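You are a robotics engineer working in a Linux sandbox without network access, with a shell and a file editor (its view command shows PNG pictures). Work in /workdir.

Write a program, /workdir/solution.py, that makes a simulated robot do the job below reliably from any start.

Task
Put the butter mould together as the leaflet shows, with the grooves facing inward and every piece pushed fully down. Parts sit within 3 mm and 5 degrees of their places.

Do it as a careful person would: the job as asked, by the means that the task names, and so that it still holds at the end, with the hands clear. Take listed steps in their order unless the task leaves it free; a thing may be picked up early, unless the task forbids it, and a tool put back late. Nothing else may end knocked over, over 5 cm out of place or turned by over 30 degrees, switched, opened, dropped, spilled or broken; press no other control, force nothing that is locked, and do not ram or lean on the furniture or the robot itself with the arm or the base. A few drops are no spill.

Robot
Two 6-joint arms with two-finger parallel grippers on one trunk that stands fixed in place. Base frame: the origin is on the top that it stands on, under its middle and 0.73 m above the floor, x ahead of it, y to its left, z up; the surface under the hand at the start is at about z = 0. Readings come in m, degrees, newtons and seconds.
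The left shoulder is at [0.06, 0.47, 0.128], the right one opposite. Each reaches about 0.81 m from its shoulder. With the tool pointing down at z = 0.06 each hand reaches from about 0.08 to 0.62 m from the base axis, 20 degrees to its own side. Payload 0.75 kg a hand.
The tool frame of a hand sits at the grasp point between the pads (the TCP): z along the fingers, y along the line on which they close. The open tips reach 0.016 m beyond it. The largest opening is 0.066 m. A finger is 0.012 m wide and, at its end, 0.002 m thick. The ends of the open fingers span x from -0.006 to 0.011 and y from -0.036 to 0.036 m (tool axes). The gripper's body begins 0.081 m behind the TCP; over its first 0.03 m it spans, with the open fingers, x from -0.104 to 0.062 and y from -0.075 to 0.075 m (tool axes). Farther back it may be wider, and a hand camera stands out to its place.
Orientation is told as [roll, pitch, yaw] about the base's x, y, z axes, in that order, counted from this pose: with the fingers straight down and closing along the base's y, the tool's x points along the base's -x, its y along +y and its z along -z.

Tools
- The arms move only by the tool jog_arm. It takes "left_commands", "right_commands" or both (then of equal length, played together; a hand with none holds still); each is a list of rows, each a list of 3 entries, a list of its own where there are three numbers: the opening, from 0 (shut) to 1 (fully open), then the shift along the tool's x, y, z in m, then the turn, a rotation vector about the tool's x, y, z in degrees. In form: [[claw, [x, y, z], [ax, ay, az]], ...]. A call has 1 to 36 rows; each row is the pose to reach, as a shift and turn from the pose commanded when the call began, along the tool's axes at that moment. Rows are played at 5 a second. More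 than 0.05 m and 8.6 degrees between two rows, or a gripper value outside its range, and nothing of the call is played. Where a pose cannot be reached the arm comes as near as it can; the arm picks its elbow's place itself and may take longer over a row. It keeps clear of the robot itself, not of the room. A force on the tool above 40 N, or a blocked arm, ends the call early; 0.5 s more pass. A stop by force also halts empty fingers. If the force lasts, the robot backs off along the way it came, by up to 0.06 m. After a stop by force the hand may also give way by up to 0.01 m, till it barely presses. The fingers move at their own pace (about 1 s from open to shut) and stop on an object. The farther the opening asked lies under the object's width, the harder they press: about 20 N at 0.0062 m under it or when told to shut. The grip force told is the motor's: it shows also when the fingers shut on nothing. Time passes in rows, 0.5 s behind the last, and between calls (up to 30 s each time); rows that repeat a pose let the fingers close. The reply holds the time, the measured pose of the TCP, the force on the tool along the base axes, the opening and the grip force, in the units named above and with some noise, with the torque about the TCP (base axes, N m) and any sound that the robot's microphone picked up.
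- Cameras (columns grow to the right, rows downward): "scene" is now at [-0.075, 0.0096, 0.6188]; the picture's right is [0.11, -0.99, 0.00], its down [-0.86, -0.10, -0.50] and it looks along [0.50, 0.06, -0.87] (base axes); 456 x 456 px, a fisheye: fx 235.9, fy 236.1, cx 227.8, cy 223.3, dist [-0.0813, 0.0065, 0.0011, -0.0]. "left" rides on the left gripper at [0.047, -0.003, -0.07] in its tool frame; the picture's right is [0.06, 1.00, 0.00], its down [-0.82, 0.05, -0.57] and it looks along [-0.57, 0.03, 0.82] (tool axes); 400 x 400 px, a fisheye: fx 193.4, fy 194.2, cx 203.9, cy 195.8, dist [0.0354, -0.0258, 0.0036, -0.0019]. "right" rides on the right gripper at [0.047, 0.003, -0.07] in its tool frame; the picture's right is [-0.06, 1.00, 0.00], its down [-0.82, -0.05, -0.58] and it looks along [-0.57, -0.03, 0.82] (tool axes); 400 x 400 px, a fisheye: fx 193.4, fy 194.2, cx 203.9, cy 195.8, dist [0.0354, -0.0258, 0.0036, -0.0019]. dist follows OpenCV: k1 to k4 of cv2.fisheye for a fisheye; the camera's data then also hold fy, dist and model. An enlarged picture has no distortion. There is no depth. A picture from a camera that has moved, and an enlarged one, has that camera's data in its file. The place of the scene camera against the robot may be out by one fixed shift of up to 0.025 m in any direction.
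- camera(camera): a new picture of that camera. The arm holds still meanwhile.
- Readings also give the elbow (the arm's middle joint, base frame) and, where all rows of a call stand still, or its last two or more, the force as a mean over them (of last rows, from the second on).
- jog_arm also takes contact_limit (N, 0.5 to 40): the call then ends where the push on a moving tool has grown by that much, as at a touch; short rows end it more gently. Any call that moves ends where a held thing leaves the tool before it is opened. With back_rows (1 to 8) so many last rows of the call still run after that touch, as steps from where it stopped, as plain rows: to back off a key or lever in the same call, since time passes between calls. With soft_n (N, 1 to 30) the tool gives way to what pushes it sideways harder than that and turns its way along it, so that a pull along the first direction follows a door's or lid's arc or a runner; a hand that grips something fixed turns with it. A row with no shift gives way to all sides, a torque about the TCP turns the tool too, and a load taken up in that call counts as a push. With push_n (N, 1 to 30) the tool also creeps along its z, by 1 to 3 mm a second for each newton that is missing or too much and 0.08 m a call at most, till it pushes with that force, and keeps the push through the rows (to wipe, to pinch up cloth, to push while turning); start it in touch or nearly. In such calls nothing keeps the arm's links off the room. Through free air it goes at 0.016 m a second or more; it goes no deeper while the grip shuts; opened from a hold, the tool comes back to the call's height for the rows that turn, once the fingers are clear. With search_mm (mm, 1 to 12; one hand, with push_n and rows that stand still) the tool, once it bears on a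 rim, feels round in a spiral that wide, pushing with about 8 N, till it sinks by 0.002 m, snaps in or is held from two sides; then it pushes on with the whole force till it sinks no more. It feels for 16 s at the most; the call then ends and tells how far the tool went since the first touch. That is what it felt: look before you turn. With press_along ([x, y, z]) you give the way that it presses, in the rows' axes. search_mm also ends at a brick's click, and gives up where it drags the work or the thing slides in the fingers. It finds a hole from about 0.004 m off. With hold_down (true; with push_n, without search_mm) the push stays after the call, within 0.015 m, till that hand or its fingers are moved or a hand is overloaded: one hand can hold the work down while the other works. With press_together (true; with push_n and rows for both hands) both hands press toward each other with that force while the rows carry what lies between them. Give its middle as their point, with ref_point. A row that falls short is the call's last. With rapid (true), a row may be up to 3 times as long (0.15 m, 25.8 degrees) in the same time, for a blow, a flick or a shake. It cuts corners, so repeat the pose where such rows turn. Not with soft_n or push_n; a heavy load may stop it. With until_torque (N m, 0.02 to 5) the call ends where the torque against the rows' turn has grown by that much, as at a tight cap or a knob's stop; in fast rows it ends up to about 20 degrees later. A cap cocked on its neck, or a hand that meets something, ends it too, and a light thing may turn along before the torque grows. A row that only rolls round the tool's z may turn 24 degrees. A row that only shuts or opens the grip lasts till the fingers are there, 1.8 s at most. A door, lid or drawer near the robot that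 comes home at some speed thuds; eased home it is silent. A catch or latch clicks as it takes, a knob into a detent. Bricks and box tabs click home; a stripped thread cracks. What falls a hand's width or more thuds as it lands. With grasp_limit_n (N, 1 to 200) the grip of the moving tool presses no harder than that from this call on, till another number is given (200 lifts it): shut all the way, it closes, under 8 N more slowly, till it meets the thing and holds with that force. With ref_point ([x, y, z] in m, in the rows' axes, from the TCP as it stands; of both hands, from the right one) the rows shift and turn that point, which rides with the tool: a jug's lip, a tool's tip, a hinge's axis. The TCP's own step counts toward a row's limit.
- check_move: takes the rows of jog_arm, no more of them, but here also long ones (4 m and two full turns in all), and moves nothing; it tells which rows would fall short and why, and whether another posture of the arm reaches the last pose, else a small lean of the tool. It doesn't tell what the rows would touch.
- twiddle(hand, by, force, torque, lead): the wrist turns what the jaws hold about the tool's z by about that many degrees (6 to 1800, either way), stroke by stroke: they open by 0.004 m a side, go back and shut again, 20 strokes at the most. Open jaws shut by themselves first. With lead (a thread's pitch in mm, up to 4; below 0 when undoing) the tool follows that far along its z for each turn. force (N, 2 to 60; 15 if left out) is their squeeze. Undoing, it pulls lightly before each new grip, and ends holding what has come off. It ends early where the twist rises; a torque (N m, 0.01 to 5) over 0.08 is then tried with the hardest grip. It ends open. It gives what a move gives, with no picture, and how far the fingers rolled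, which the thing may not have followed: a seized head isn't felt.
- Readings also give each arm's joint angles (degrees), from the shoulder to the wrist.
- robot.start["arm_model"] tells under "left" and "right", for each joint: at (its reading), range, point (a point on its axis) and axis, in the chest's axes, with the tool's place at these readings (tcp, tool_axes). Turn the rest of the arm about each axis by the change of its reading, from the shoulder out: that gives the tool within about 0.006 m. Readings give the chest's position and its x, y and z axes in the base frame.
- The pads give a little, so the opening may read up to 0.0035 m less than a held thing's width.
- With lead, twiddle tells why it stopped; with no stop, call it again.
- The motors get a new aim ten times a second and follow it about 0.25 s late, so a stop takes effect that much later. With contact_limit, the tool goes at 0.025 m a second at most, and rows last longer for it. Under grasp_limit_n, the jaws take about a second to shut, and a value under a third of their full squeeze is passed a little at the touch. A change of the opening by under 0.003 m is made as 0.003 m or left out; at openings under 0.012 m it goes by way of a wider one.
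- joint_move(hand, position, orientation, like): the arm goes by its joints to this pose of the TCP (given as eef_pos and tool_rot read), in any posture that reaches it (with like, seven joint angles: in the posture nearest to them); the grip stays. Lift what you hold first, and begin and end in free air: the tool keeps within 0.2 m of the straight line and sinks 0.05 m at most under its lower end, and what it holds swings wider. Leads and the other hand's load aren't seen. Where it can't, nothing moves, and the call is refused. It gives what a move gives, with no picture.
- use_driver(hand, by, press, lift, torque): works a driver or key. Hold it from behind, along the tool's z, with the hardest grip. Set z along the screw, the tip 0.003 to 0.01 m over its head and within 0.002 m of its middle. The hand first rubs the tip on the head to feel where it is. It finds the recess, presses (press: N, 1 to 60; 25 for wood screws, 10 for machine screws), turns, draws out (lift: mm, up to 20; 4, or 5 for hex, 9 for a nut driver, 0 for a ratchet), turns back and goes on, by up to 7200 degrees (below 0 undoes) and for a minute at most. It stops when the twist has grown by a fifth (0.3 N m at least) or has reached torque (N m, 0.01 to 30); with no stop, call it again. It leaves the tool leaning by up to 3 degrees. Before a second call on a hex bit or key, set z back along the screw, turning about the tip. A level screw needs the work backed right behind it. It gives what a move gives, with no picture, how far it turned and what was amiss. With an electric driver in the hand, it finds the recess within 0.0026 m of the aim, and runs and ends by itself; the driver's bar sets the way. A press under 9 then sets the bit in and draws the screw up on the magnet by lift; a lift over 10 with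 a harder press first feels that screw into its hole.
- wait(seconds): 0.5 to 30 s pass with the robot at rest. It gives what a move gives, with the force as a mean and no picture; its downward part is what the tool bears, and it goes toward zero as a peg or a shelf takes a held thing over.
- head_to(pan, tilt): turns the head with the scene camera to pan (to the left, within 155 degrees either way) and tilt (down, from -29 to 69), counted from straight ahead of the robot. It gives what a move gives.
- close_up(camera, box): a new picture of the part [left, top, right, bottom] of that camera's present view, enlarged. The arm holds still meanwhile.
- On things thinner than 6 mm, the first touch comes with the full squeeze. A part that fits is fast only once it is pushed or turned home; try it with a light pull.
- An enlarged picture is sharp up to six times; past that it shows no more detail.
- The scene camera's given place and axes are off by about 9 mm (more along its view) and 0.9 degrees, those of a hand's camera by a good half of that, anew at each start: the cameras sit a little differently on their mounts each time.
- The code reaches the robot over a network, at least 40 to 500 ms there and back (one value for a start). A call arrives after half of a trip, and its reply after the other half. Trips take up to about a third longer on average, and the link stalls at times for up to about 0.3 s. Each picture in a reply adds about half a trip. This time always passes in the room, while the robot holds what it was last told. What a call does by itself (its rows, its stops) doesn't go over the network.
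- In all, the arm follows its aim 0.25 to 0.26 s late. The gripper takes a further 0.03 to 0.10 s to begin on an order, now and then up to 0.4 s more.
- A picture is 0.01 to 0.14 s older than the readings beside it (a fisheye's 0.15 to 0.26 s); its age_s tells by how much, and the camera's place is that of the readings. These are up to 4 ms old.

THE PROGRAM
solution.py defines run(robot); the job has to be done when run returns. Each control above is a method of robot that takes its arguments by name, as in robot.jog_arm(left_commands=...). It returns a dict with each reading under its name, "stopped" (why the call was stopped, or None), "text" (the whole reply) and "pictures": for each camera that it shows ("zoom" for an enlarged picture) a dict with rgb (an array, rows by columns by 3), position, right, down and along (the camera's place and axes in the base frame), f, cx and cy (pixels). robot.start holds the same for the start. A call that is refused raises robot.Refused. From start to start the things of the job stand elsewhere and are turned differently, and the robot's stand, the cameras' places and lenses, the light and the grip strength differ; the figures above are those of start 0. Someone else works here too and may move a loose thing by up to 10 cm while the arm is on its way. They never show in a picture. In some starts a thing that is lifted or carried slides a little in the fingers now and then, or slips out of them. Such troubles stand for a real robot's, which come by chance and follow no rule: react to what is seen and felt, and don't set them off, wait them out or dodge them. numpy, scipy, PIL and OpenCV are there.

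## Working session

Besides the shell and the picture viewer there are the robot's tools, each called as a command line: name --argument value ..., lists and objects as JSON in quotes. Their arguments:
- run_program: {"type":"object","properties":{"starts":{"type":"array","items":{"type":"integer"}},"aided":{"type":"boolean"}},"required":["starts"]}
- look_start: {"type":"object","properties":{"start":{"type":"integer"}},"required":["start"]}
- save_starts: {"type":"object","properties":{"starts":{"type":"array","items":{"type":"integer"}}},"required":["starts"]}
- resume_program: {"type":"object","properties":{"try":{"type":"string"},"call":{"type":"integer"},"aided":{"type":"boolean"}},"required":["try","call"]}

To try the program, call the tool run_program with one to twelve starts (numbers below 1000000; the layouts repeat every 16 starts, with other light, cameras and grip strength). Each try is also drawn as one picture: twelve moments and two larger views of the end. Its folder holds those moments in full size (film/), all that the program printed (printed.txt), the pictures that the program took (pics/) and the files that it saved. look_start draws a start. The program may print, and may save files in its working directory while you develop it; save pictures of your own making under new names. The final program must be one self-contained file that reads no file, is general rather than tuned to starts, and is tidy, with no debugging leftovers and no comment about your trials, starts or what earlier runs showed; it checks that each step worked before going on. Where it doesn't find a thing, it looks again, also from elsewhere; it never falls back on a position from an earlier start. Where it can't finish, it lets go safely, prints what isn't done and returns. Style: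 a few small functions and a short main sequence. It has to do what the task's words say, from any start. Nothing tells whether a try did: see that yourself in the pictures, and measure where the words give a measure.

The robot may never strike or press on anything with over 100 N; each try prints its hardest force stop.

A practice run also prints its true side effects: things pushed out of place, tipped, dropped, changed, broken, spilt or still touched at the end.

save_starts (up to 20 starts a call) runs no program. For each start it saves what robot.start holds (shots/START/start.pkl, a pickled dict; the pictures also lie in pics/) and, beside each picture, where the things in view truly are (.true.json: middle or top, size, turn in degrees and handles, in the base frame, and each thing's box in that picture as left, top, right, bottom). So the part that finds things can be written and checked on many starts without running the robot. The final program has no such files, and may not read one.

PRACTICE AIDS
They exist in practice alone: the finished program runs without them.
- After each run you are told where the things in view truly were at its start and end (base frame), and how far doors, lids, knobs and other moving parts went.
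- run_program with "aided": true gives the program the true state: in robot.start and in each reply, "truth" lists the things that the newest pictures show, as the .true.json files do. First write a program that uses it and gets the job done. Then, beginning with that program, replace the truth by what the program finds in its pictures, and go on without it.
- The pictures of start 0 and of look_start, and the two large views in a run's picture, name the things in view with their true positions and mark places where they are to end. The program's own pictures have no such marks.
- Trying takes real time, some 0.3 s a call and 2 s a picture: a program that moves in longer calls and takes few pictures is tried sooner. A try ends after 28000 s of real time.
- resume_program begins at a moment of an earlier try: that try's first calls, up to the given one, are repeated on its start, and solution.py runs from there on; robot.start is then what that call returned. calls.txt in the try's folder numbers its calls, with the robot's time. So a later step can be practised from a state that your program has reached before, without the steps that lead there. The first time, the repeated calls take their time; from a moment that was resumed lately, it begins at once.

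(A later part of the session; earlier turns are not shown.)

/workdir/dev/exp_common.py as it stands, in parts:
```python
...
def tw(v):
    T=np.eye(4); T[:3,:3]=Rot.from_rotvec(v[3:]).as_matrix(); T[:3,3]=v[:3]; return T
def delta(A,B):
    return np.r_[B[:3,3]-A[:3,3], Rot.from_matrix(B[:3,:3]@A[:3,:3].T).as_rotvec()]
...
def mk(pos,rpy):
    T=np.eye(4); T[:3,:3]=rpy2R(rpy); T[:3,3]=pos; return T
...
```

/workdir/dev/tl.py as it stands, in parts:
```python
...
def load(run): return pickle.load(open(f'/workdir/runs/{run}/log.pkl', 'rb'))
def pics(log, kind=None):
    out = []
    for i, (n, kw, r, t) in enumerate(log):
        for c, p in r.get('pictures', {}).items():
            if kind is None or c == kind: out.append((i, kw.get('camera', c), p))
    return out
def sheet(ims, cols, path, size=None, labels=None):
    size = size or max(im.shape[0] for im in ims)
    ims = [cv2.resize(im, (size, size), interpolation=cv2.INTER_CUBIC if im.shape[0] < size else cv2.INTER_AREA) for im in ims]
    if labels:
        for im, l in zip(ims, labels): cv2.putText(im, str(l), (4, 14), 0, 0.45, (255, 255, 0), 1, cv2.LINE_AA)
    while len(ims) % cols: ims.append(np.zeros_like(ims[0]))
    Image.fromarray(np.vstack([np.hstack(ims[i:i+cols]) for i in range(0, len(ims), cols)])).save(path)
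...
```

```bash
cd /workdir; cat dev/geo.py; cat solution.py | tail -80
```

```text
"""dimension measurement by bundle fit (development only)"""
import numpy as np, cv2, itertools
from scipy.spatial.transform import Rotation as Rot
from scipy.ndimage import map_coordinates
from scipy.optimize import least_squares
from tl import *
def pose(p=(0,0,0), yaw=0):
    T=np.eye(4); T[:3,:3]=Rot.from_euler('z',yaw,degrees=True).as_matrix(); T[:3,3]=p; return T
def tw(v):
    T=np.eye(4); T[:3,:3]=Rot.from_rotvec(v[3:]).as_matrix(); T[:3,3]=v[:3]; return T
def campose(p):
    T=np.eye(4); u,s,vt=np.linalg.svd(np.c_[p['right'],p['down'],p['along']]); T[:3,:3]=u@vt; T[:3,3]=p['position']; return T
def xf(T,P): return P@T[:3,:3].T+T[:3,3]
inv=np.linalg.inv
def proj(p,X):
    x,y,z=X.T
    if 'dist' in p:
        r=np.hypot(x,y)+1e-12; th=np.arctan2(r,z); k=p['dist']
        td=th*(1+k[0]*th**2+k[1]*th**4+k[2]*th**6+k[3]*th**8)
        return np.c_[p['cx']+p['f']*td*x/r,p['cy']+p['fy']*td*y/r]
    z=np.maximum(z,1e-3)
    return np.c_[p['cx']+p['f']*x/z,p['cy']+p['f']*y/z]
def inside(B,P):
    return ((P[:,None]>B[None,:,0])&(P[:,None]<B[None,:,1])).all(2).any(1)
def samples(B,step=0.002):
    """returns box idx, weights (n,3) in 0..1, axis"""
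    out=[]
    for b in range(len(B)):
        for ax in range(3):
            o=[a for a in range(3) if a!=ax]
            n=max(1,int((B[b,1,ax]-B[b,0,ax])/step))
            for s in itertools.product((0,1),repeat=2):
                w=np.zeros((n,3)); w[:,ax]=(np.arange(n)+.5)/n; w[:,o]=s
                P=B[b,0]+w*(B[b,1]-B[b,0]); c=0
                for q in itertools.product((-1,1),repeat=2):
                    d=np.zeros(3); d[o]=q; c=c+inside(B,P+d*5e-5)
                for k in np.where(c%2==1)[0]: out.append([b,ax,*w[k]])
    return np.array(out)
def pts(B,S):
    b=S[:,0].astype(int); return B[b,0]+S[:,2:]*(B[b,1]-B[b,0])
def hidden(B,o,P,e=3e-4):
    d=P-o; d=np.where(abs(d)<1e-9,1e-9,d)
    t0=(B[None,:,0]+e*0.1-o)/d[:,None]; t1=(B[None,:,1]-e*0.1-o)/d[:,None]
    lo=np.minimum(t0,t1).max(2); hi=np.maximum(t0,t1).min(2)
    return ((lo<hi)&(hi>0)&(lo<1-e/np.linalg.norm(d,axis=1)[:,None])).any(1)
def feat(p):
    if 'g' not in p:
        p['g']=cv2.GaussianBlur(p['rgb'].astype(np.float32),(0,0),0.6)
    return p['g']
def search(p,uv,n,rng):
    g=feat(p); s=np.arange(-rng-1,rng+1.01,0.5); t=np.c_[-n[:,1],n[:,0]]
    prof=0
    for a in (-2,0,2):
        q=uv[:,None]+n[:,None]*s[None,:,None]+a*t[:,None]
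        prof=prof+cv2.remap(g,q[...,0].astype(np.float32),q[...,1].astype(np.float32),cv2.INTER_CUBIC,borderMode=cv2.BORDER_REPLICATE)/3
    d=np.linalg.norm(prof[:,2:]-prof[:,:-2],axis=2); s=s[1:-1]
    pk=(d[:,1:-1]>=d[:,2:])&(d[:,1:-1]>d[:,:-2])
    sc=np.where(pk,np.minimum(d[:,1:-1],14)*np.exp(-.5*(s[1:-1]/(rng*.6))**2),0)
    k=sc.argmax(1)+1; i=np.arange(len(k))
    a,b,c=d[i,k-1],d[i,k],d[i,k+1]
    off=s[k]+0.25*(a-c)/np.minimum(a-2*b+c,-1e-6)
    return off,np.where(sc.max(1)>0,b,0)
def visible(p,C,bodies,k,S):
    B,T=bodies[k]; P=xf(T,pts(B,S)); D=np.eye(3)[S[:,1].astype(int)]@T[:3,:3].T
    Ci=inv(C); uv=proj(p,xf(Ci,P)); t=proj(p,xf(Ci,P+D*1e-3))-uv; l=np.linalg.norm(t,axis=1); t/=l[:,None]+1e-9
    h,w=p['rgb'].shape[:2]
    ok=(uv>4).all(1)&(uv<w-5).all(1)&(l>0.4)
    for B2,T2 in bodies:
        Ti=inv(T2); ok&=~hidden(B2,xf(Ti,C[:3,3]),xf(Ti,P))
    return ok,uv,np.c_[-t[:,1],t[:,0]]
def bundle(views,Cs,make,th,sig,rngs,cam_sig=(0.03,0.1),show=True):
    names=list(th); th=dict(th)
    for rng in rngs:
        bodies=make(th); Ss=[samples(B) for B,T in bodies]; obs=[]
        for vi,(p,C) in enumerate(zip(views,Cs)):
            for k in range(len(bodies)):
                ok,uv,n=visible(p,C,bodies,k,Ss[k])
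                if ok.sum()==0: continue
                off,st=search(p,uv[ok],n[ok],rng); g=st>4
                obs.append((vi,k,Ss[k][ok][g],(uv[ok]+n[ok]*off[:,None])[g],n[ok][g]))
        def res(th,Cs,only=None):
            bodies=make(th); out=[]
            for vi,k,S,q,n in obs:
                if only is not None and vi!=only: out.append(np.zeros(len(S))); continue
                out.append(((proj(views[vi],xf(inv(Cs[vi])@bodies[k][1],pts(bodies[k][0],S)))-q)*n).sum(1))
            return np.concatenate(out)
        vid=np.concatenate([np.full(len(o[2]),o[0]) for o in obs])
        free=[a for a in names if sig.get(a,sig['*'])>0 and rng<=sig.get('from',99)]
        r=res(th,Cs); J=np.zeros((len(r),len(free)+6*len(Cs)))
        for j,a in enumerate(free): J[:,j]=(res({**th,a:th[a]+1e-5},Cs)-r)/1e-5
        for j in range(6):
            d=(res(th,[C@tw(np.eye(6)[j]*1e-5) for C in Cs])-r)/1e-5
            J[np.arange(len(r)),len(free)+6*vid+j]=d
        pr=np.array([1/sig.get(a,sig['*'])**2 for a in free]+([1/cam_sig[0]**2]*3+[1/cam_sig[1]**2]*3)*len(Cs))
        x=np.zeros(J.shape[1])
        for it in range(6):
            e=r+J@x; w=1/(1+(e/max(0.35,rng/5))**2)
            H=J.T@(J*w[:,None])+np.diag(pr); x=-np.linalg.solve(H,J.T@(w*r))
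        for j,a in enumerate(free): th[a]+=x[j]
        Cs=[C@tw(x[len(free)+6*i:][:6]) for i,C in enumerate(Cs)]
    e=res(th,Cs)
    if show: print('median |e|',np.median(abs(e)).round(3),len(e),{a:round(float(v)*1000,2) for a,v in th.items()})
    return th,Cs
def draw(p,C,bodies,scale=2):
    im=cv2.resize(p['rgb'],None,fx=scale,fy=scale,interpolation=cv2.INTER_CUBIC)
    for k,(B,T) in enumerate(bodies):
        S=samples(B,0.002); ok,uv,n=visible(p,C,bodies,k,S)
        for q in uv[ok]: cv2.circle(im,tuple(np.round(((q+.5)*scale-.5)*16).astype(int)),10,(0,255,0),-1,cv2.LINE_AA,4)
    return im
def coarse(p,C,bodies,centre,span=(0.03,0.03),yaws=range(-8,9,2),dzs=(-0.012,-0.006,0,0.006,0.012)):
    """search camera shift in image plane / depth / roll by edge support"""
    g=feat(p); gx=cv2.Sobel(g,-1,1,0)/8; gy=cv2.Sobel(g,-1,0,1)/8
    Jxx=(gx*gx).sum(2); Jxy=(gx*gy).sum(2); Jyy=(gy*gy).sum(2); m=np.sqrt(Jxx+Jyy)+1e-6
    a=np.minimum(m,8)/m**2
    c2=cv2.GaussianBlur((Jxx-Jyy)*a,(0,0),2); s2=cv2.GaussianBlur(2*Jxy*a,(0,0),2)
    P=[];D=[]
    for k,(B,T) in enumerate(bodies):
        S=samples(B,0.004); ok,uv,n=visible({**p,'rgb':np.zeros((2000,2000,3))} if 0 else p,C,bodies,k,S)
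        P.append(xf(T,pts(B,S))[ok]); D.append((np.eye(3)[S[:,1].astype(int)]@T[:3,:3].T)[ok])
    P=np.vstack(P); D=np.vstack(D); best=(-1,None); N=g.shape[0]
    for yaw in yaws:
      for dz in dzs:
        M=pose(centre)@pose((0,0,dz),yaw)@pose(-np.array(centre))
        C1=inv(M)@C
        # shifts by camera rotation
        X=xf(inv(C1),P); uv=proj(p,X); t=proj(p,xf(inv(C1),P+D*1e-3))-uv; ang=2*np.arctan2(t[:,0],-t[:,1])
        for rx in np.arange(-7,7.1,0.5):
            Rs=Rot.from_rotvec(np.radians([[rx,ry,0] for ry in np.arange(-7,7.1,0.5)])).as_matrix()
            q=proj(p,np.einsum('kij,nj->kni',Rs,X).reshape(-1,3)).round().astype(int).reshape(len(Rs),-1,2)
            ok=((q>=0)&(q<N)).all(2); q=q.clip(0,N-1)
            sc=((c2[q[...,1],q[...,0]]*np.cos(ang)+s2[q[...,1],q[...,0]]*np.sin(ang))*ok).sum(1)
            k=sc.argmax()
            if sc[k]>best[0]:
                E=np.eye(4); E[:3,:3]=Rs[k].T; best=(sc[k],C1@E)
    return best[1]
def box(x0,x1,y0,y1,z0,z1): return [[min(x0,x1),min(y0,y1),z0],[max(x0,x1),max(y0,y1),z1]]
def base_boxes(t):
    L,W,H,F,sl,yi,yo,px,py,ph=[t[k] for k in 'L W H F sl yi yo px py ph'.split()]
    return np.array([box(-L,L,-W,W,0,F),box(-L,L,yo,W,F,H),box(-L,L,-yo,-W,F,H),box(sl,L,-yo,yo,F,H),box(-sl,-L,-yo,yo,F,H),box(-sl,sl,-yi,yi,F,H),box(-px,px,-py,py,H,ph)])
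def long_boxes(t):
    # grooves on -y side ; z from 0
    L,T,H,g0,g1,gd,n0,n1,nz=[t[k] for k in 'bL bT bH g0 g1 gd n0 n1 nz'.split()]
    B=[box(-g0,g0,-T,T,0,H)]
    for s in (-1,1):
        B+=[box(s*g0,s*g1,-T+gd,T,0,H),box(s*g1,s*n0,-T,T,0,H),box(s*n0,s*n1,-T,T,0,nz),box(s*n1,s*L,-T,T,0,H)]
    return np.array(B)
def end_boxes(t): return np.array([box(-t['eL'],t['eL'],-t['eT'],t['eT'],0,t['eH'])])
def rack_boxes(t):
    B=[box(-t['rL'],t['rL'],-t['rW'],t['rW'],0,0.006)]
    for s in (-1,1):
        for a,b in [(-t['ya'],-t['y1']),(-t['y2'],-t['y3']),(t['y3'],t['y4']),(t['y5'],t['yb'])]:
            B.append(box(s*t['c0'],s*t['c1'],a,b,0.006,0.016))
    return np.array(B)
def yoke_boxes(t):
    a,yi,yo,zb,H=[t[k] for k in 'yT yin yout zb yH'.split()]
    return np.array([box(-a,a,-yi,yi,zb,H),box(-a,a,yi,yo,0,H),box(-a,a,-yi,-yo,0,H)])
def presser_boxes(t):
    return np.array([box(-t['qx'],t['qx'],-t['qy'],t['qy'],0,t['z1']),box(-t['pL'],t['pL'],-t['pW'],t['pW'],t['z1'],t['z2'])])
        return call
    def save(self):
        pickle.dump(self.log, open('log.pkl', 'wb'))
def project(pic, P):
    d = np.atleast_2d(P) - pic['position']
    x, y, z = d @ pic['right'], d @ pic['down'], d @ pic['along']
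    if 'dist' in pic:
        r = np.hypot(x, y) + 1e-12; th = np.arctan2(r, z); k = pic['dist']
        td = th * (1 + k[0]*th**2 + k[1]*th**4 + k[2]*th**6 + k[3]*th**8)
        return np.c_[pic['cx'] + pic['f']*td*x/r, pic['cy'] + pic['fy']*td*y/r]
    return np.c_[pic['cx'] + pic['f']*x/z, pic['cy'] + pic['f']*y/z]
def look(rb, h, target, az, tilt, dist, half, up=12):
    """camera looks toward azimuth az; tool tilted forward by tilt"""
    R = Rot.from_euler('z', az, degrees=True).as_matrix() @ Rot.from_euler('y', -tilt, degrees=True).as_matrix() @ R0
    a = np.radians(35 - up)
    ray = R @ np.array([-np.sin(a), 0, np.cos(a)])
    pos = np.array(target) - ray * dist - R @ np.array([0.047, 0, -0.07])
    try:
        r = rb.joint_move(hand=h, position=[float(v) for v in pos], orientation=[float(v) for v in R2rpy(R)])
    except rb.Refused as e:
        print('refused', h, target, az, tilt, str(e)[:100]); return
    rb.wait(seconds=0.6)
    pic = rb.camera(camera=h)['pictures'][h]
    u, v = project(pic, target)[0]
    rb.close_up(camera=h, box=[int(max(0, u-half)), int(max(0, v-half)), int(min(399, u+half)), int(min(399, v+half))])
    print('ok', h, target, az, tilt, pos.round(3), len(rb.log))
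def tw(v):
    T=np.eye(4); T[:3,:3]=Rot.from_rotvec(v[3:]).as_matrix(); T[:3,3]=v[:3]; return T
def delta(A,B):
    return np.r_[B[:3,3]-A[:3,3], Rot.from_matrix(B[:3,:3]@A[:3,:3].T).as_rotvec()]
J6=[0,1,3,4,5,6]
class Kin:
    def __init__(s,start,h):
        m=start['arm_model'][h]; C=np.array(start['chest position'])
        s.q0=np.radians(m['at'])[J6]; s.p=np.array(m['point'])[J6]+C; s.a=np.array(m['axis'])[J6]; s.a/=np.linalg.norm(s.a,axis=1)[:,None]
        s.T=np.eye(4); s.T[:3,:3]=Rot.from_matrix(np.array(m['tool_axes']).T).as_matrix(); s.T[:3,3]=m['tcp']+C
    def fk(s,q,jac=False):
        T=np.eye(4); A=[];P=[]
        for a,p,d in zip(s.a,s.p,q-s.q0):
            A.append(T[:3,:3]@a); P.append(T[:3,:3]@p+T[:3,3])
            E=tw(np.r_[0,0,0,a*d]); E[:3,3]=p-E[:3,:3]@p; T=T@E
        T=T@s.T
        if not jac: return T
        A=np.array(A); return T,np.r_[np.cross(A,T[:3,3]-np.array(P)).T,A.T]
    def ik(s,T,q):
        for i in range(20):
            F,J=s.fk(q,True); q=q+np.linalg.lstsq(J,delta(F,T),rcond=1e-4)[0]
        return q
def mk(pos,rpy):
    T=np.eye(4); T[:3,:3]=rpy2R(rpy); T[:3,3]=pos; return T
def row(A,B,g):
    D=np.linalg.inv(A)@B
    return [g,[float(v) for v in D[:3,3]],[float(v) for v in np.degrees(Rot.from_matrix(D[:3,:3]).as_rotvec())]]
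def run(robot):
    rb = Rec(robot)
    try:
        main(rb)
    finally:
        rb.save()
def zoom(rb, cam, pic, P):
    uv = project(pic, np.array(P)); n = pic['rgb'].shape[0] - 1
    lo, hi = np.clip(uv.min(0), 0, n), np.clip(uv.max(0), 0, n)
    return rb.close_up(camera=cam, box=[int(lo[0]), int(lo[1]), int(hi[0]) + 1, int(hi[1]) + 1])
def main(rb):
    rb.joint_move(hand='left', position=[0.3, 0.5, 0.24], orientation=[0, 0, 0])
    rb.joint_move(hand='right', position=[0.3, -0.5, 0.24], orientation=[0, 0, 0])
    rb.head_to(pan=0, tilt=60)
    r = rb.camera(camera='scene'); pic = r['pictures']['scene']
    B = [t for t in r['truth'] if t['name'] == 'mould base'][0]['centre']
    for x0, x1 in ((-0.08, 0.3), (0.3, 0.72)):
        for y0, y1 in ((-0.62, -0.2), (-0.2, 0.2), (0.2, 0.62)):
            zoom(rb, 'scene', pic, [[x, y, 0] for x in np.linspace(x0, x1, 3) for y in np.linspace(y0, y1, 3)])
    for h, s in (('left', 1), ('right', -1)):
        d = np.array([0.06, 0.47 * s]) - B[:2]; d /= np.linalg.norm(d)
        az = np.degrees(np.arctan2(-d[1], -d[0]))
        look(rb, h, [B[0], B[1], 0.03], az, 15, 0.25, 110, up=0)
        rb.close_up(camera=h, box=[110, 120, 300, 310])
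        rb.jog_arm(**{h + '_commands': [[0.5, [0, 0, 0], [0, 0, 0]]] * 3})
        rb.close_up(camera=h, box=[110, 120, 300, 310])
        rb.joint_move(hand=h, position=[0.3, 0.5 * s, 0.24], orientation=[0, 0, 0])
```

View /workdir/start0/pics/000_scene.png

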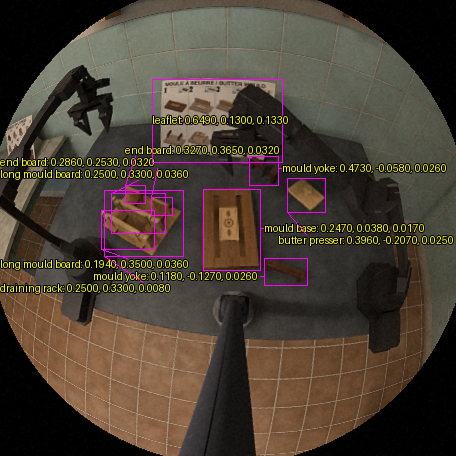

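```bash
cd /workdir/dev; cat > s1.py <<'E'
from tl import *
import json
log=load('011_start1')
ps=pics(log)
for i,c,p in ps: print(i,c,p['rgb'].shape,round(p['f'],1),round(p['cx'],1),round(p['cy'],1))
sheet([p['rgb'] for i,c,p in ps][3:],4,'/tmp/a.png',400,[f'{i} {c}' for i,c,p in ps][3:])
print(json.dumps(log[4][2]['truth'])[:3000])
E
python s1.py; cat ../runs/011_start1/calls.txt | head -40
```

```text
0 scene (456, 456, 3) 235.9 227.8 223.3
0 right (400, 400, 3) 193.4 203.9 195.8
0 left (400, 400, 3) 193.4 203.9 195.8
4 scene (456, 456, 3) 235.9 227.8 223.3
5 scene (456, 456, 3) 459.2 -127.1 45.6
6 scene (456, 456, 3) 596.2 228.9 49.5
7 scene (456, 456, 3) 461.1 582.5 45.3
8 scene (456, 456, 3) 611.4 -121.8 392.1
9 scene (456, 456, 3) 761.7 227.1 395.7
10 scene (456, 456, 3) 612.9 576.7 392.3
13 left (400, 400, 3) 193.4 203.9 195.8
14 left (400, 400, 3) 274.1 215.8 197.0
15 left (400, 400, 3) 330.2 197.0 153.5
17 left (400, 400, 3) 330.2 197.0 153.5
21 right (400, 400, 3) 193.4 203.9 195.8
22 right (400, 400, 3) 269.9 185.4 176.2
23 right (400, 400, 3) 330.2 197.0 153.5
25 right (400, 400, 3) 330.2 197.0 153.5
[{"name": "mould base", "centre": [0.264, 0.068, 0.017], "size": [0.26, 0.15, 0.034], "yaw": -89.0, "tilt": 0, "foot_top_z": [0.0, 0.034]}, {"name": "long mould board", "centre": [0.334, 0.365, 0.036], "size": [0.204, 0.014, 0.06], "yaw": -64.0, "tilt": 0, "foot_top_z": [0.006, 0.066]}, {"name": "end board", "centre": [0.414, 0.337, 0.032], "size": [0.064, 0.01, 0.052], "yaw": -64.0, "tilt": 0, "foot_top_z": [0.006, 0.058]}, {"name": "mould yoke", "centre": [0.425, -0.076, 0.026], "size": [0.018, 0.11, 0.051], "yaw": 62.0, "tilt": 0, "foot_top_z": [0.0, 0.051]}, {"name": "long mould board", "centre": [0.28, 0.338, 0.036], "size": [0.204, 0.014, 0.06], "yaw": -64.0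, "tilt": 0, "foot_top_z": [0.006, 0.066]}, {"name": "end board", "centre": [0.362, 0.445, 0.032], "size": [0.064, 0.01, 0.052], "yaw": -64.0, "tilt": 0, "foot_top_z": [0.006, 0.058]}, {"name": "mould yoke", "centre": [0.19, -0.112, 0.026], "size": [0.018, 0.11, 0.051], "yaw": -92.0, "tilt": 0, "foot_top_z": [0.0, 0.051]}, {"name": "butter presser", "centre": [0.302, -0.224, 0.025], "size": [0.107, 0.083, 0.05], "yaw": 41.0, "tilt": 0, "foot_top_z": [0.0, 0.05]}, {"name": "draining rack", "centre": [0.334, 0.364, 0.008], "size": [0.23, 0.17, 0.016], "yaw": -64.0, "tilt": 0, "foot_top_z": [0.0, 0.016]}]
1 1.1 s joint_move
2 3.7 s joint_move
3 4.8 s head_to
4 4.9 s camera
5 5.0 s close_up
6 5.1 s close_up
7 5.2 s close_up
8 5.2 s close_up
9 5.3 s close_up
10 5.4 s close_up
11 7.6 s joint_move
12 8.8 s wait
13 8.8 s camera
14 8.9 s close_up
15 9.0 s close_up
16 10.6 s jog_arm
17 10.6 s close_up
18 12.8 s joint_move
19 15.0 s joint_move
20 16.2 s wait
21 16.2 s camera
22 16.3 s close_up
23 16.4 s close_up
24 18.0 s jog_arm
25 18.1 s close_up
26 20.3 s joint_move
```

View /tmp/a.png

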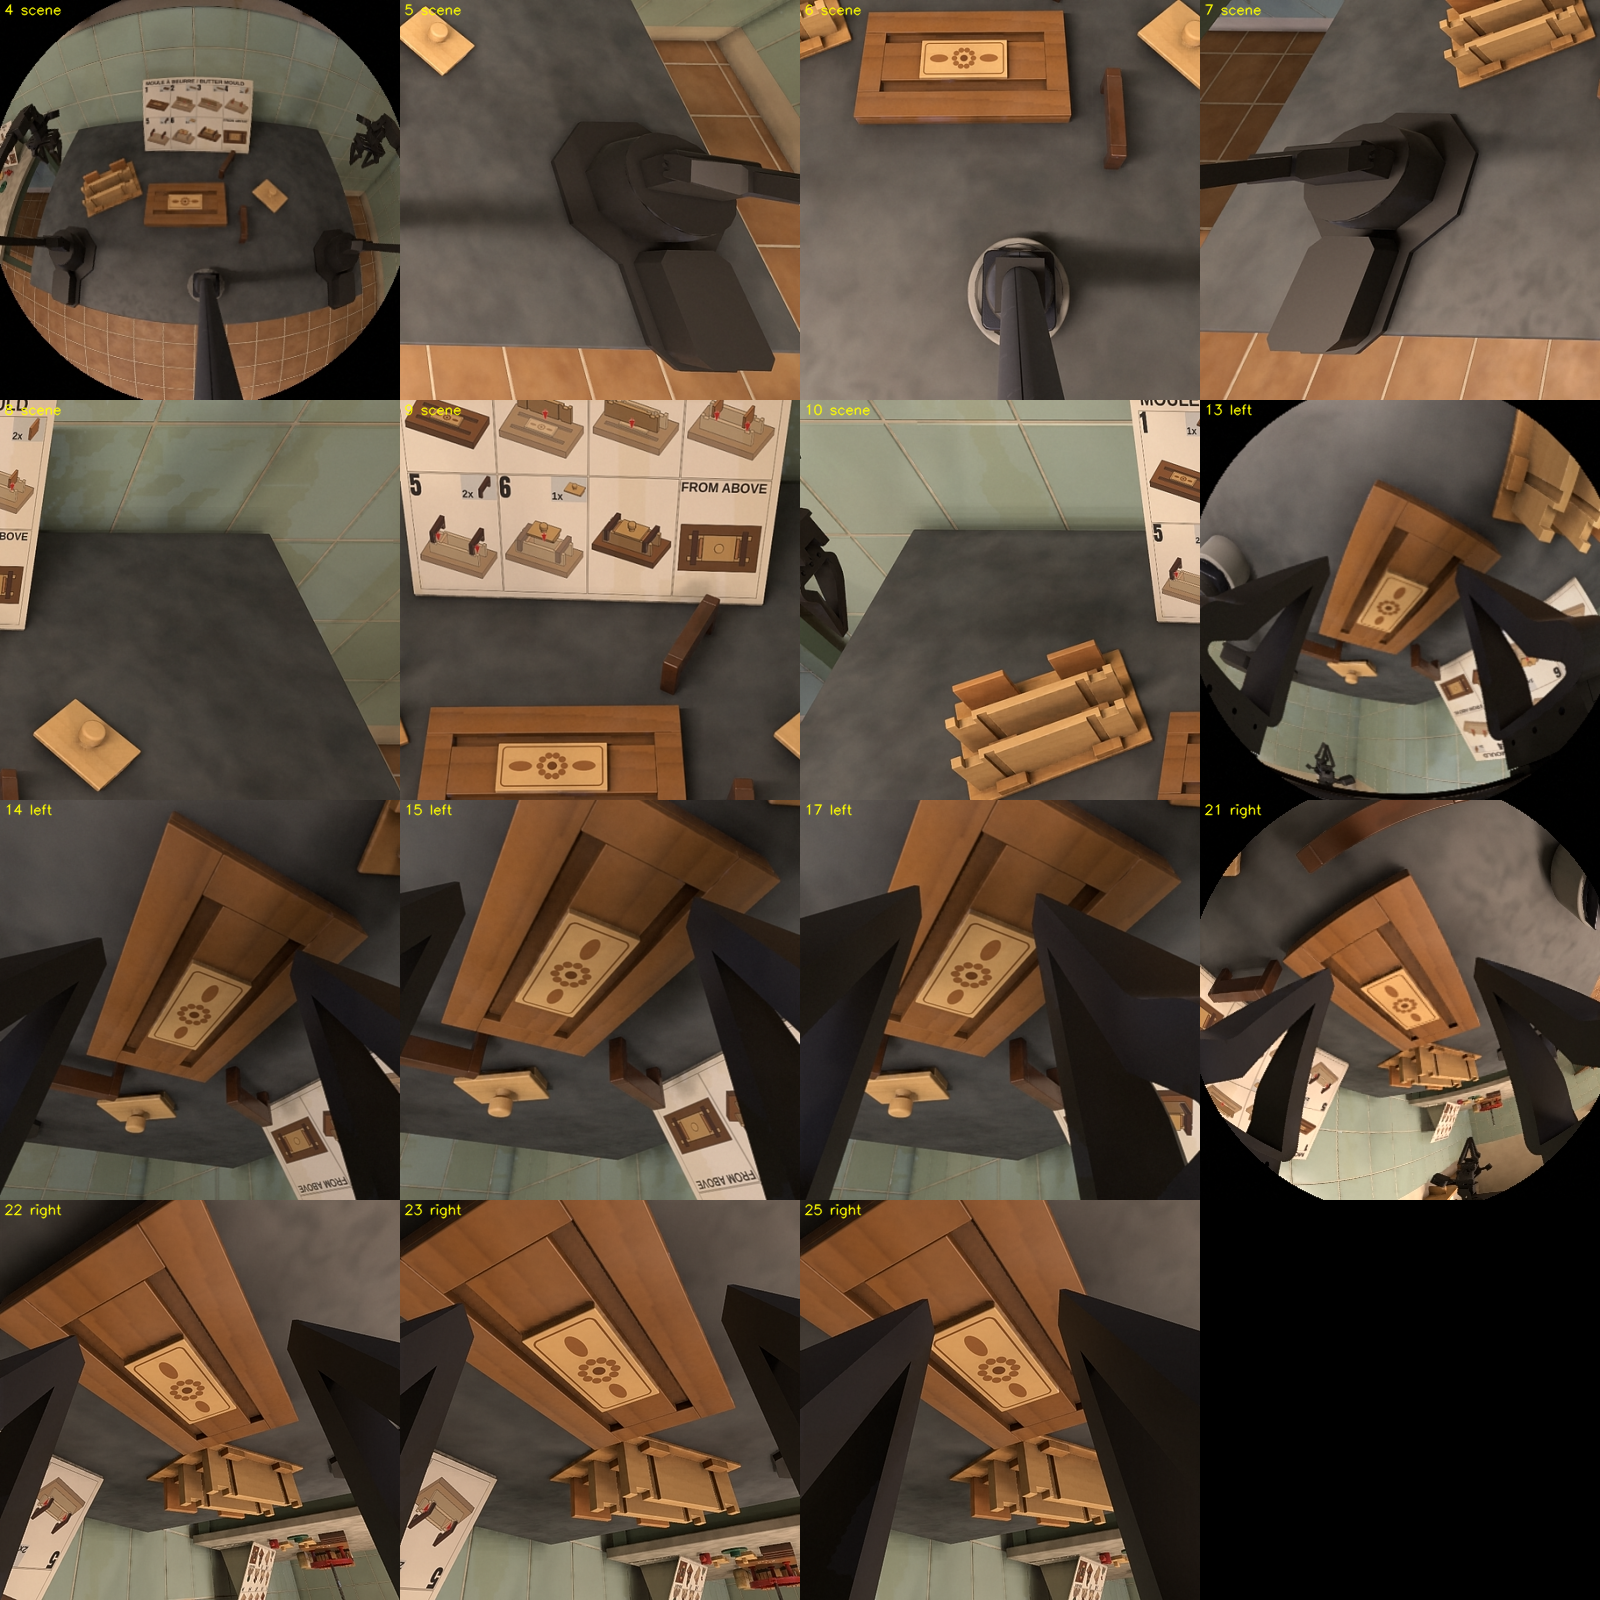

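```bash
cd /workdir/dev; cat > s2.py <<'E'
from tl import *
from exp_common import *
np.set_printoptions(precision=4,suppress=True,linewidth=160)
def Rz(a): return tw(np.r_[0,0,0,0,0,a])
def Ry(a): return tw(np.r_[0,0,0,0,a,0])
def Tz(d): return tw(np.r_[0,0,d,0,0,0])
log=load('011_start1'); st=log[0][2]
for h in ('left','right'):
    m=st['arm_model'][h]
    print(h,{k:np.array(v) for k,v in m.items()})
ims=[]
for s in range(16):
    log=load(f"{'011' if s<8 else '012'}_start{s}"); st=log[0][2]
    out=[]
    for h,sg in (('left',-1),('right',1)):
        for i in (0,12,20):
            r=log[i][2]; a=np.radians(r[h+'_joint angles']); off=np.arctan2(.06,.3)
            T=tw(np.r_[np.array(st['chest position'])+[.06,-sg*.47,0],0,0,0])@Rz(sg*a[0])@Ry(a[1]+off)@Tz(np.hypot(.3,.06))@Ry(a[3]-off)@Tz(.3)@Rz(sg*a[4])@Ry(a[5])@Rz(sg*a[6])@Tz(.2)
            d=delta(T,mk(r[h+'_eef_pos'],r[h+'_tool_rot'])); out+= [np.linalg.norm(d[:3])*1000,np.degrees(np.linalg.norm(d[3:]))]
    p=st['pictures']['left']; H=mk(st['left_eef_pos'],st['left_tool_rot'])
    print(s,np.round(out,2),st['chest position'],st['chest axes'][0],(np.linalg.inv(H)@np.r_[p['position'],1])[:3]*1000)
    for n,kw,r,t in log:
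        if n=='close_up' and kw['box']==[110,120,300,310] and kw['camera']=='left': im=r['pictures']['zoom']['rgb']
    ims.append(im)
sheet(ims,4,'/tmp/a.png',400,list(range(16)))
E
python s2.py
```

```text
left {'at': array([ 11.92, -12.3 ,   0.  ,  99.29,  -0.02,  94.1 ,  11.81]), 'range': array([[-175.,  175.],
       [-104.,   70.],
       [   0.,    0.],
       [   2.,  178.],
       [-175.,  175.],
       [-105.,  126.],
       [-175.,  175.]]), 'point': array([[ 0.06  ,  0.47  , -0.048 ],
       [ 0.06  ,  0.47  ,  0.    ],
       [ 0.06  ,  0.47  ,  0.    ],
       [ 0.0544,  0.4712,  0.3058],
       [ 0.2498,  0.4299,  0.3163],
       [ 0.3475,  0.4093,  0.3216],
       [ 0.3456,  0.4098,  0.2169]]), 'axis': array([[ 0.    ,  0.    , -1.    ],
       [ 0.2065,  0.9784,  0.    ],
       [ 0.    ,  0.    ,  0.    ],
       [ 0.2065,  0.9784,  0.    ],
       [-0.9771,  0.2062, -0.0525],
       [ 0.2065,  0.9785,  0.0003],
       [ 0.0186, -0.0043,  0.9998]]), 'slides': array([False, False, False, False, False, False, False]), 'tcp': array([0.3439, 0.4102, 0.1219]), 'tool_axes': array([[-0.9998,  0.001 ,  0.0178],
       [ 0.0011,  1.    ,  0.0043],
       [-0.0178,  0.0043, -0.9998]])}
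right {'at': array([ 64.39,  46.45,   0.  ,  19.24,   0.14, 115.53,  63.89]), 'range': array([[-175.,  175.],
       [-104.,   70.],
       [   0.,    0.],
       [   2.,  178.],
       [-175.,  175.],
       [-105.,  126.],
       [-175.,  175.]]), 'point': array([[ 0.06  , -0.47  , -0.048 ],
       [ 0.06  , -0.47  ,  0.    ],
       [ 0.06  , -0.47  ,  0.    ],
       [ 0.1717, -0.237 ,  0.1636],
       [ 0.2505, -0.0726,  0.2459],
       [ 0.2899,  0.0096,  0.2871],
       [ 0.2888,  0.0077,  0.1824]]), 'axis': array([[ 0.    ,  0.    ,  1.    ],
       [-0.9017,  0.4323,  0.    ],
       [ 0.    ,  0.    ,  0.    ],
       [-0.9017,  0.4323,  0.    ],
       [ 0.394 ,  0.8217,  0.4117],
       [-0.9021,  0.4314,  0.0022],
       [-0.0111, -0.0183, -0.9998]]), 'slides': array([False, False, False, False, False, False, False]), 'tcp': array([0.2878, 0.0059, 0.0874]), 'tool_axes': array([[-0.9999, -0.0087,  0.0105],
       [-0.0089,  0.9998, -0.0182],
       [-0.0103, -0.0182, -0.9998]])}
0 [0.99 0.13 0.28 0.14 0.47 0.02 1.12 0.12 0.43 0.04 0.53 0.12] [0.0, 0.0001, 0.128] [1.0, 0.0004, 0.0] [ 47.6775  -3.0953 -71.0033]
1 [0.7  0.13 0.66 0.15 0.39 0.02 0.38 0.07 0.59 0.12 0.76 0.03] [0.0001, -0.0001, 0.1279] [1.0, 0.0004, 0.0] [ 47.4513  -2.4512 -71.2917]
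2 [0.66 0.05 1.07 0.1  0.25 0.14 0.28 0.11 0.52 0.11 0.46 0.13] [-0.0, 0.0001, 0.128] [1.0, 0.0004, 0.0] [ 47.9667  -2.9394 -71.1144]
3 [0.56 0.14 0.89 0.08 0.56 0.13 0.67 0.01 0.79 0.1  0.86 0.1 ] [0.0002, -0.0001, 0.1281] [1.0, 0.0, 0.0] [ 46.9652  -2.6558 -70.9162]
4 [0.65 0.1  0.74 0.14 0.79 0.08 0.43 0.11 0.2  0.15 0.63 0.13] [-0.0001, 0.0, 0.128] [1.0, 0.0, 0.0] [ 47.3715  -2.6094 -70.7018]
5 [0.47 0.1  0.96 0.05 0.43 0.15 0.64 0.05 0.65 0.05 0.34 0.05] [-0.0001, -0.0001, 0.128] [1.0, 0.0004, 0.0] [ 47.4724  -2.1859 -70.9931]
6 [0.25 0.08 0.77 0.11 0.35 0.02 0.51 0.03 0.35 0.08 0.57 0.12] [-0.0001, -0.0, 0.128] [1.0, 0.0, 0.0] [ 46.9574  -2.9447 -71.0866]
7 [0.79 0.14 0.89 0.1  0.49 0.1  0.4  0.   0.82 0.1  0.65 0.13] [0.0, -0.0001, 0.1278] [1.0, 0.0, 0.0] [ 47.152   -3.196  -70.9936]
8 [0.81 0.07 0.84 0.02 0.41 0.1  0.28 0.12 0.36 0.05 0.82 0.1 ] [0.0001, -0.0001, 0.1279] [1.0, 0.0, 0.0] [ 47.5332  -2.5192 -70.9115]
9 [0.78 0.13 0.25 0.05 0.41 0.08 0.49 0.01 0.52 0.14 0.56 0.05] [0.0, -0.0, 0.1281] [1.0, 0.0, 0.0] [ 47.0629  -2.7326 -70.8195]
10 [0.49 0.12 0.84 0.1  0.35 0.1  0.69 0.03 0.49 0.03 0.66 0.12] [-0.0, 0.0, 0.128] [1.0, 0.0, 0.0] [ 47.0757  -2.3514 -71.218 ]
11 [0.57 0.16 0.41 0.12 0.72 0.04 0.56 0.1  0.33 0.09 0.66 0.12] [-0.0, 0.0, 0.1282] [1.0, 0.0, 0.0] [ 47.1366  -2.9858 -70.8107]
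12 [0.56 0.13 0.73 0.12 0.33 0.14 0.61 0.08 0.53 0.04 0.35 0.05] [0.0, 0.0, 0.128] [1.0, 0.0, 0.0] [ 47.2774  -2.1761 -71.5708]
13 [0.58 0.14 0.95 0.12 0.55 0.1  1.04 0.08 0.68 0.15 0.61 0.19] [0.0001, -0.0001, 0.1279] [1.0, 0.0004, 0.0] [ 47.4588  -2.6706 -71.0697]
14 [1.33 0.1  1.08 0.2  0.68 0.02 0.17 0.04 0.45 0.02 0.59 0.03] [0.0, -0.0001, 0.128] [1.0, 0.0004, 0.0] [ 47.469   -2.8116 -70.6039]
15 [0.86 0.15 0.68 0.02 0.59 0.09 0.53 0.02 0.32 0.16 0.61 0.12] [0.0001, 0.0002, 0.1279] [1.0, 0.0, 0.0] [ 47.6737  -2.7075 -70.8993]
```

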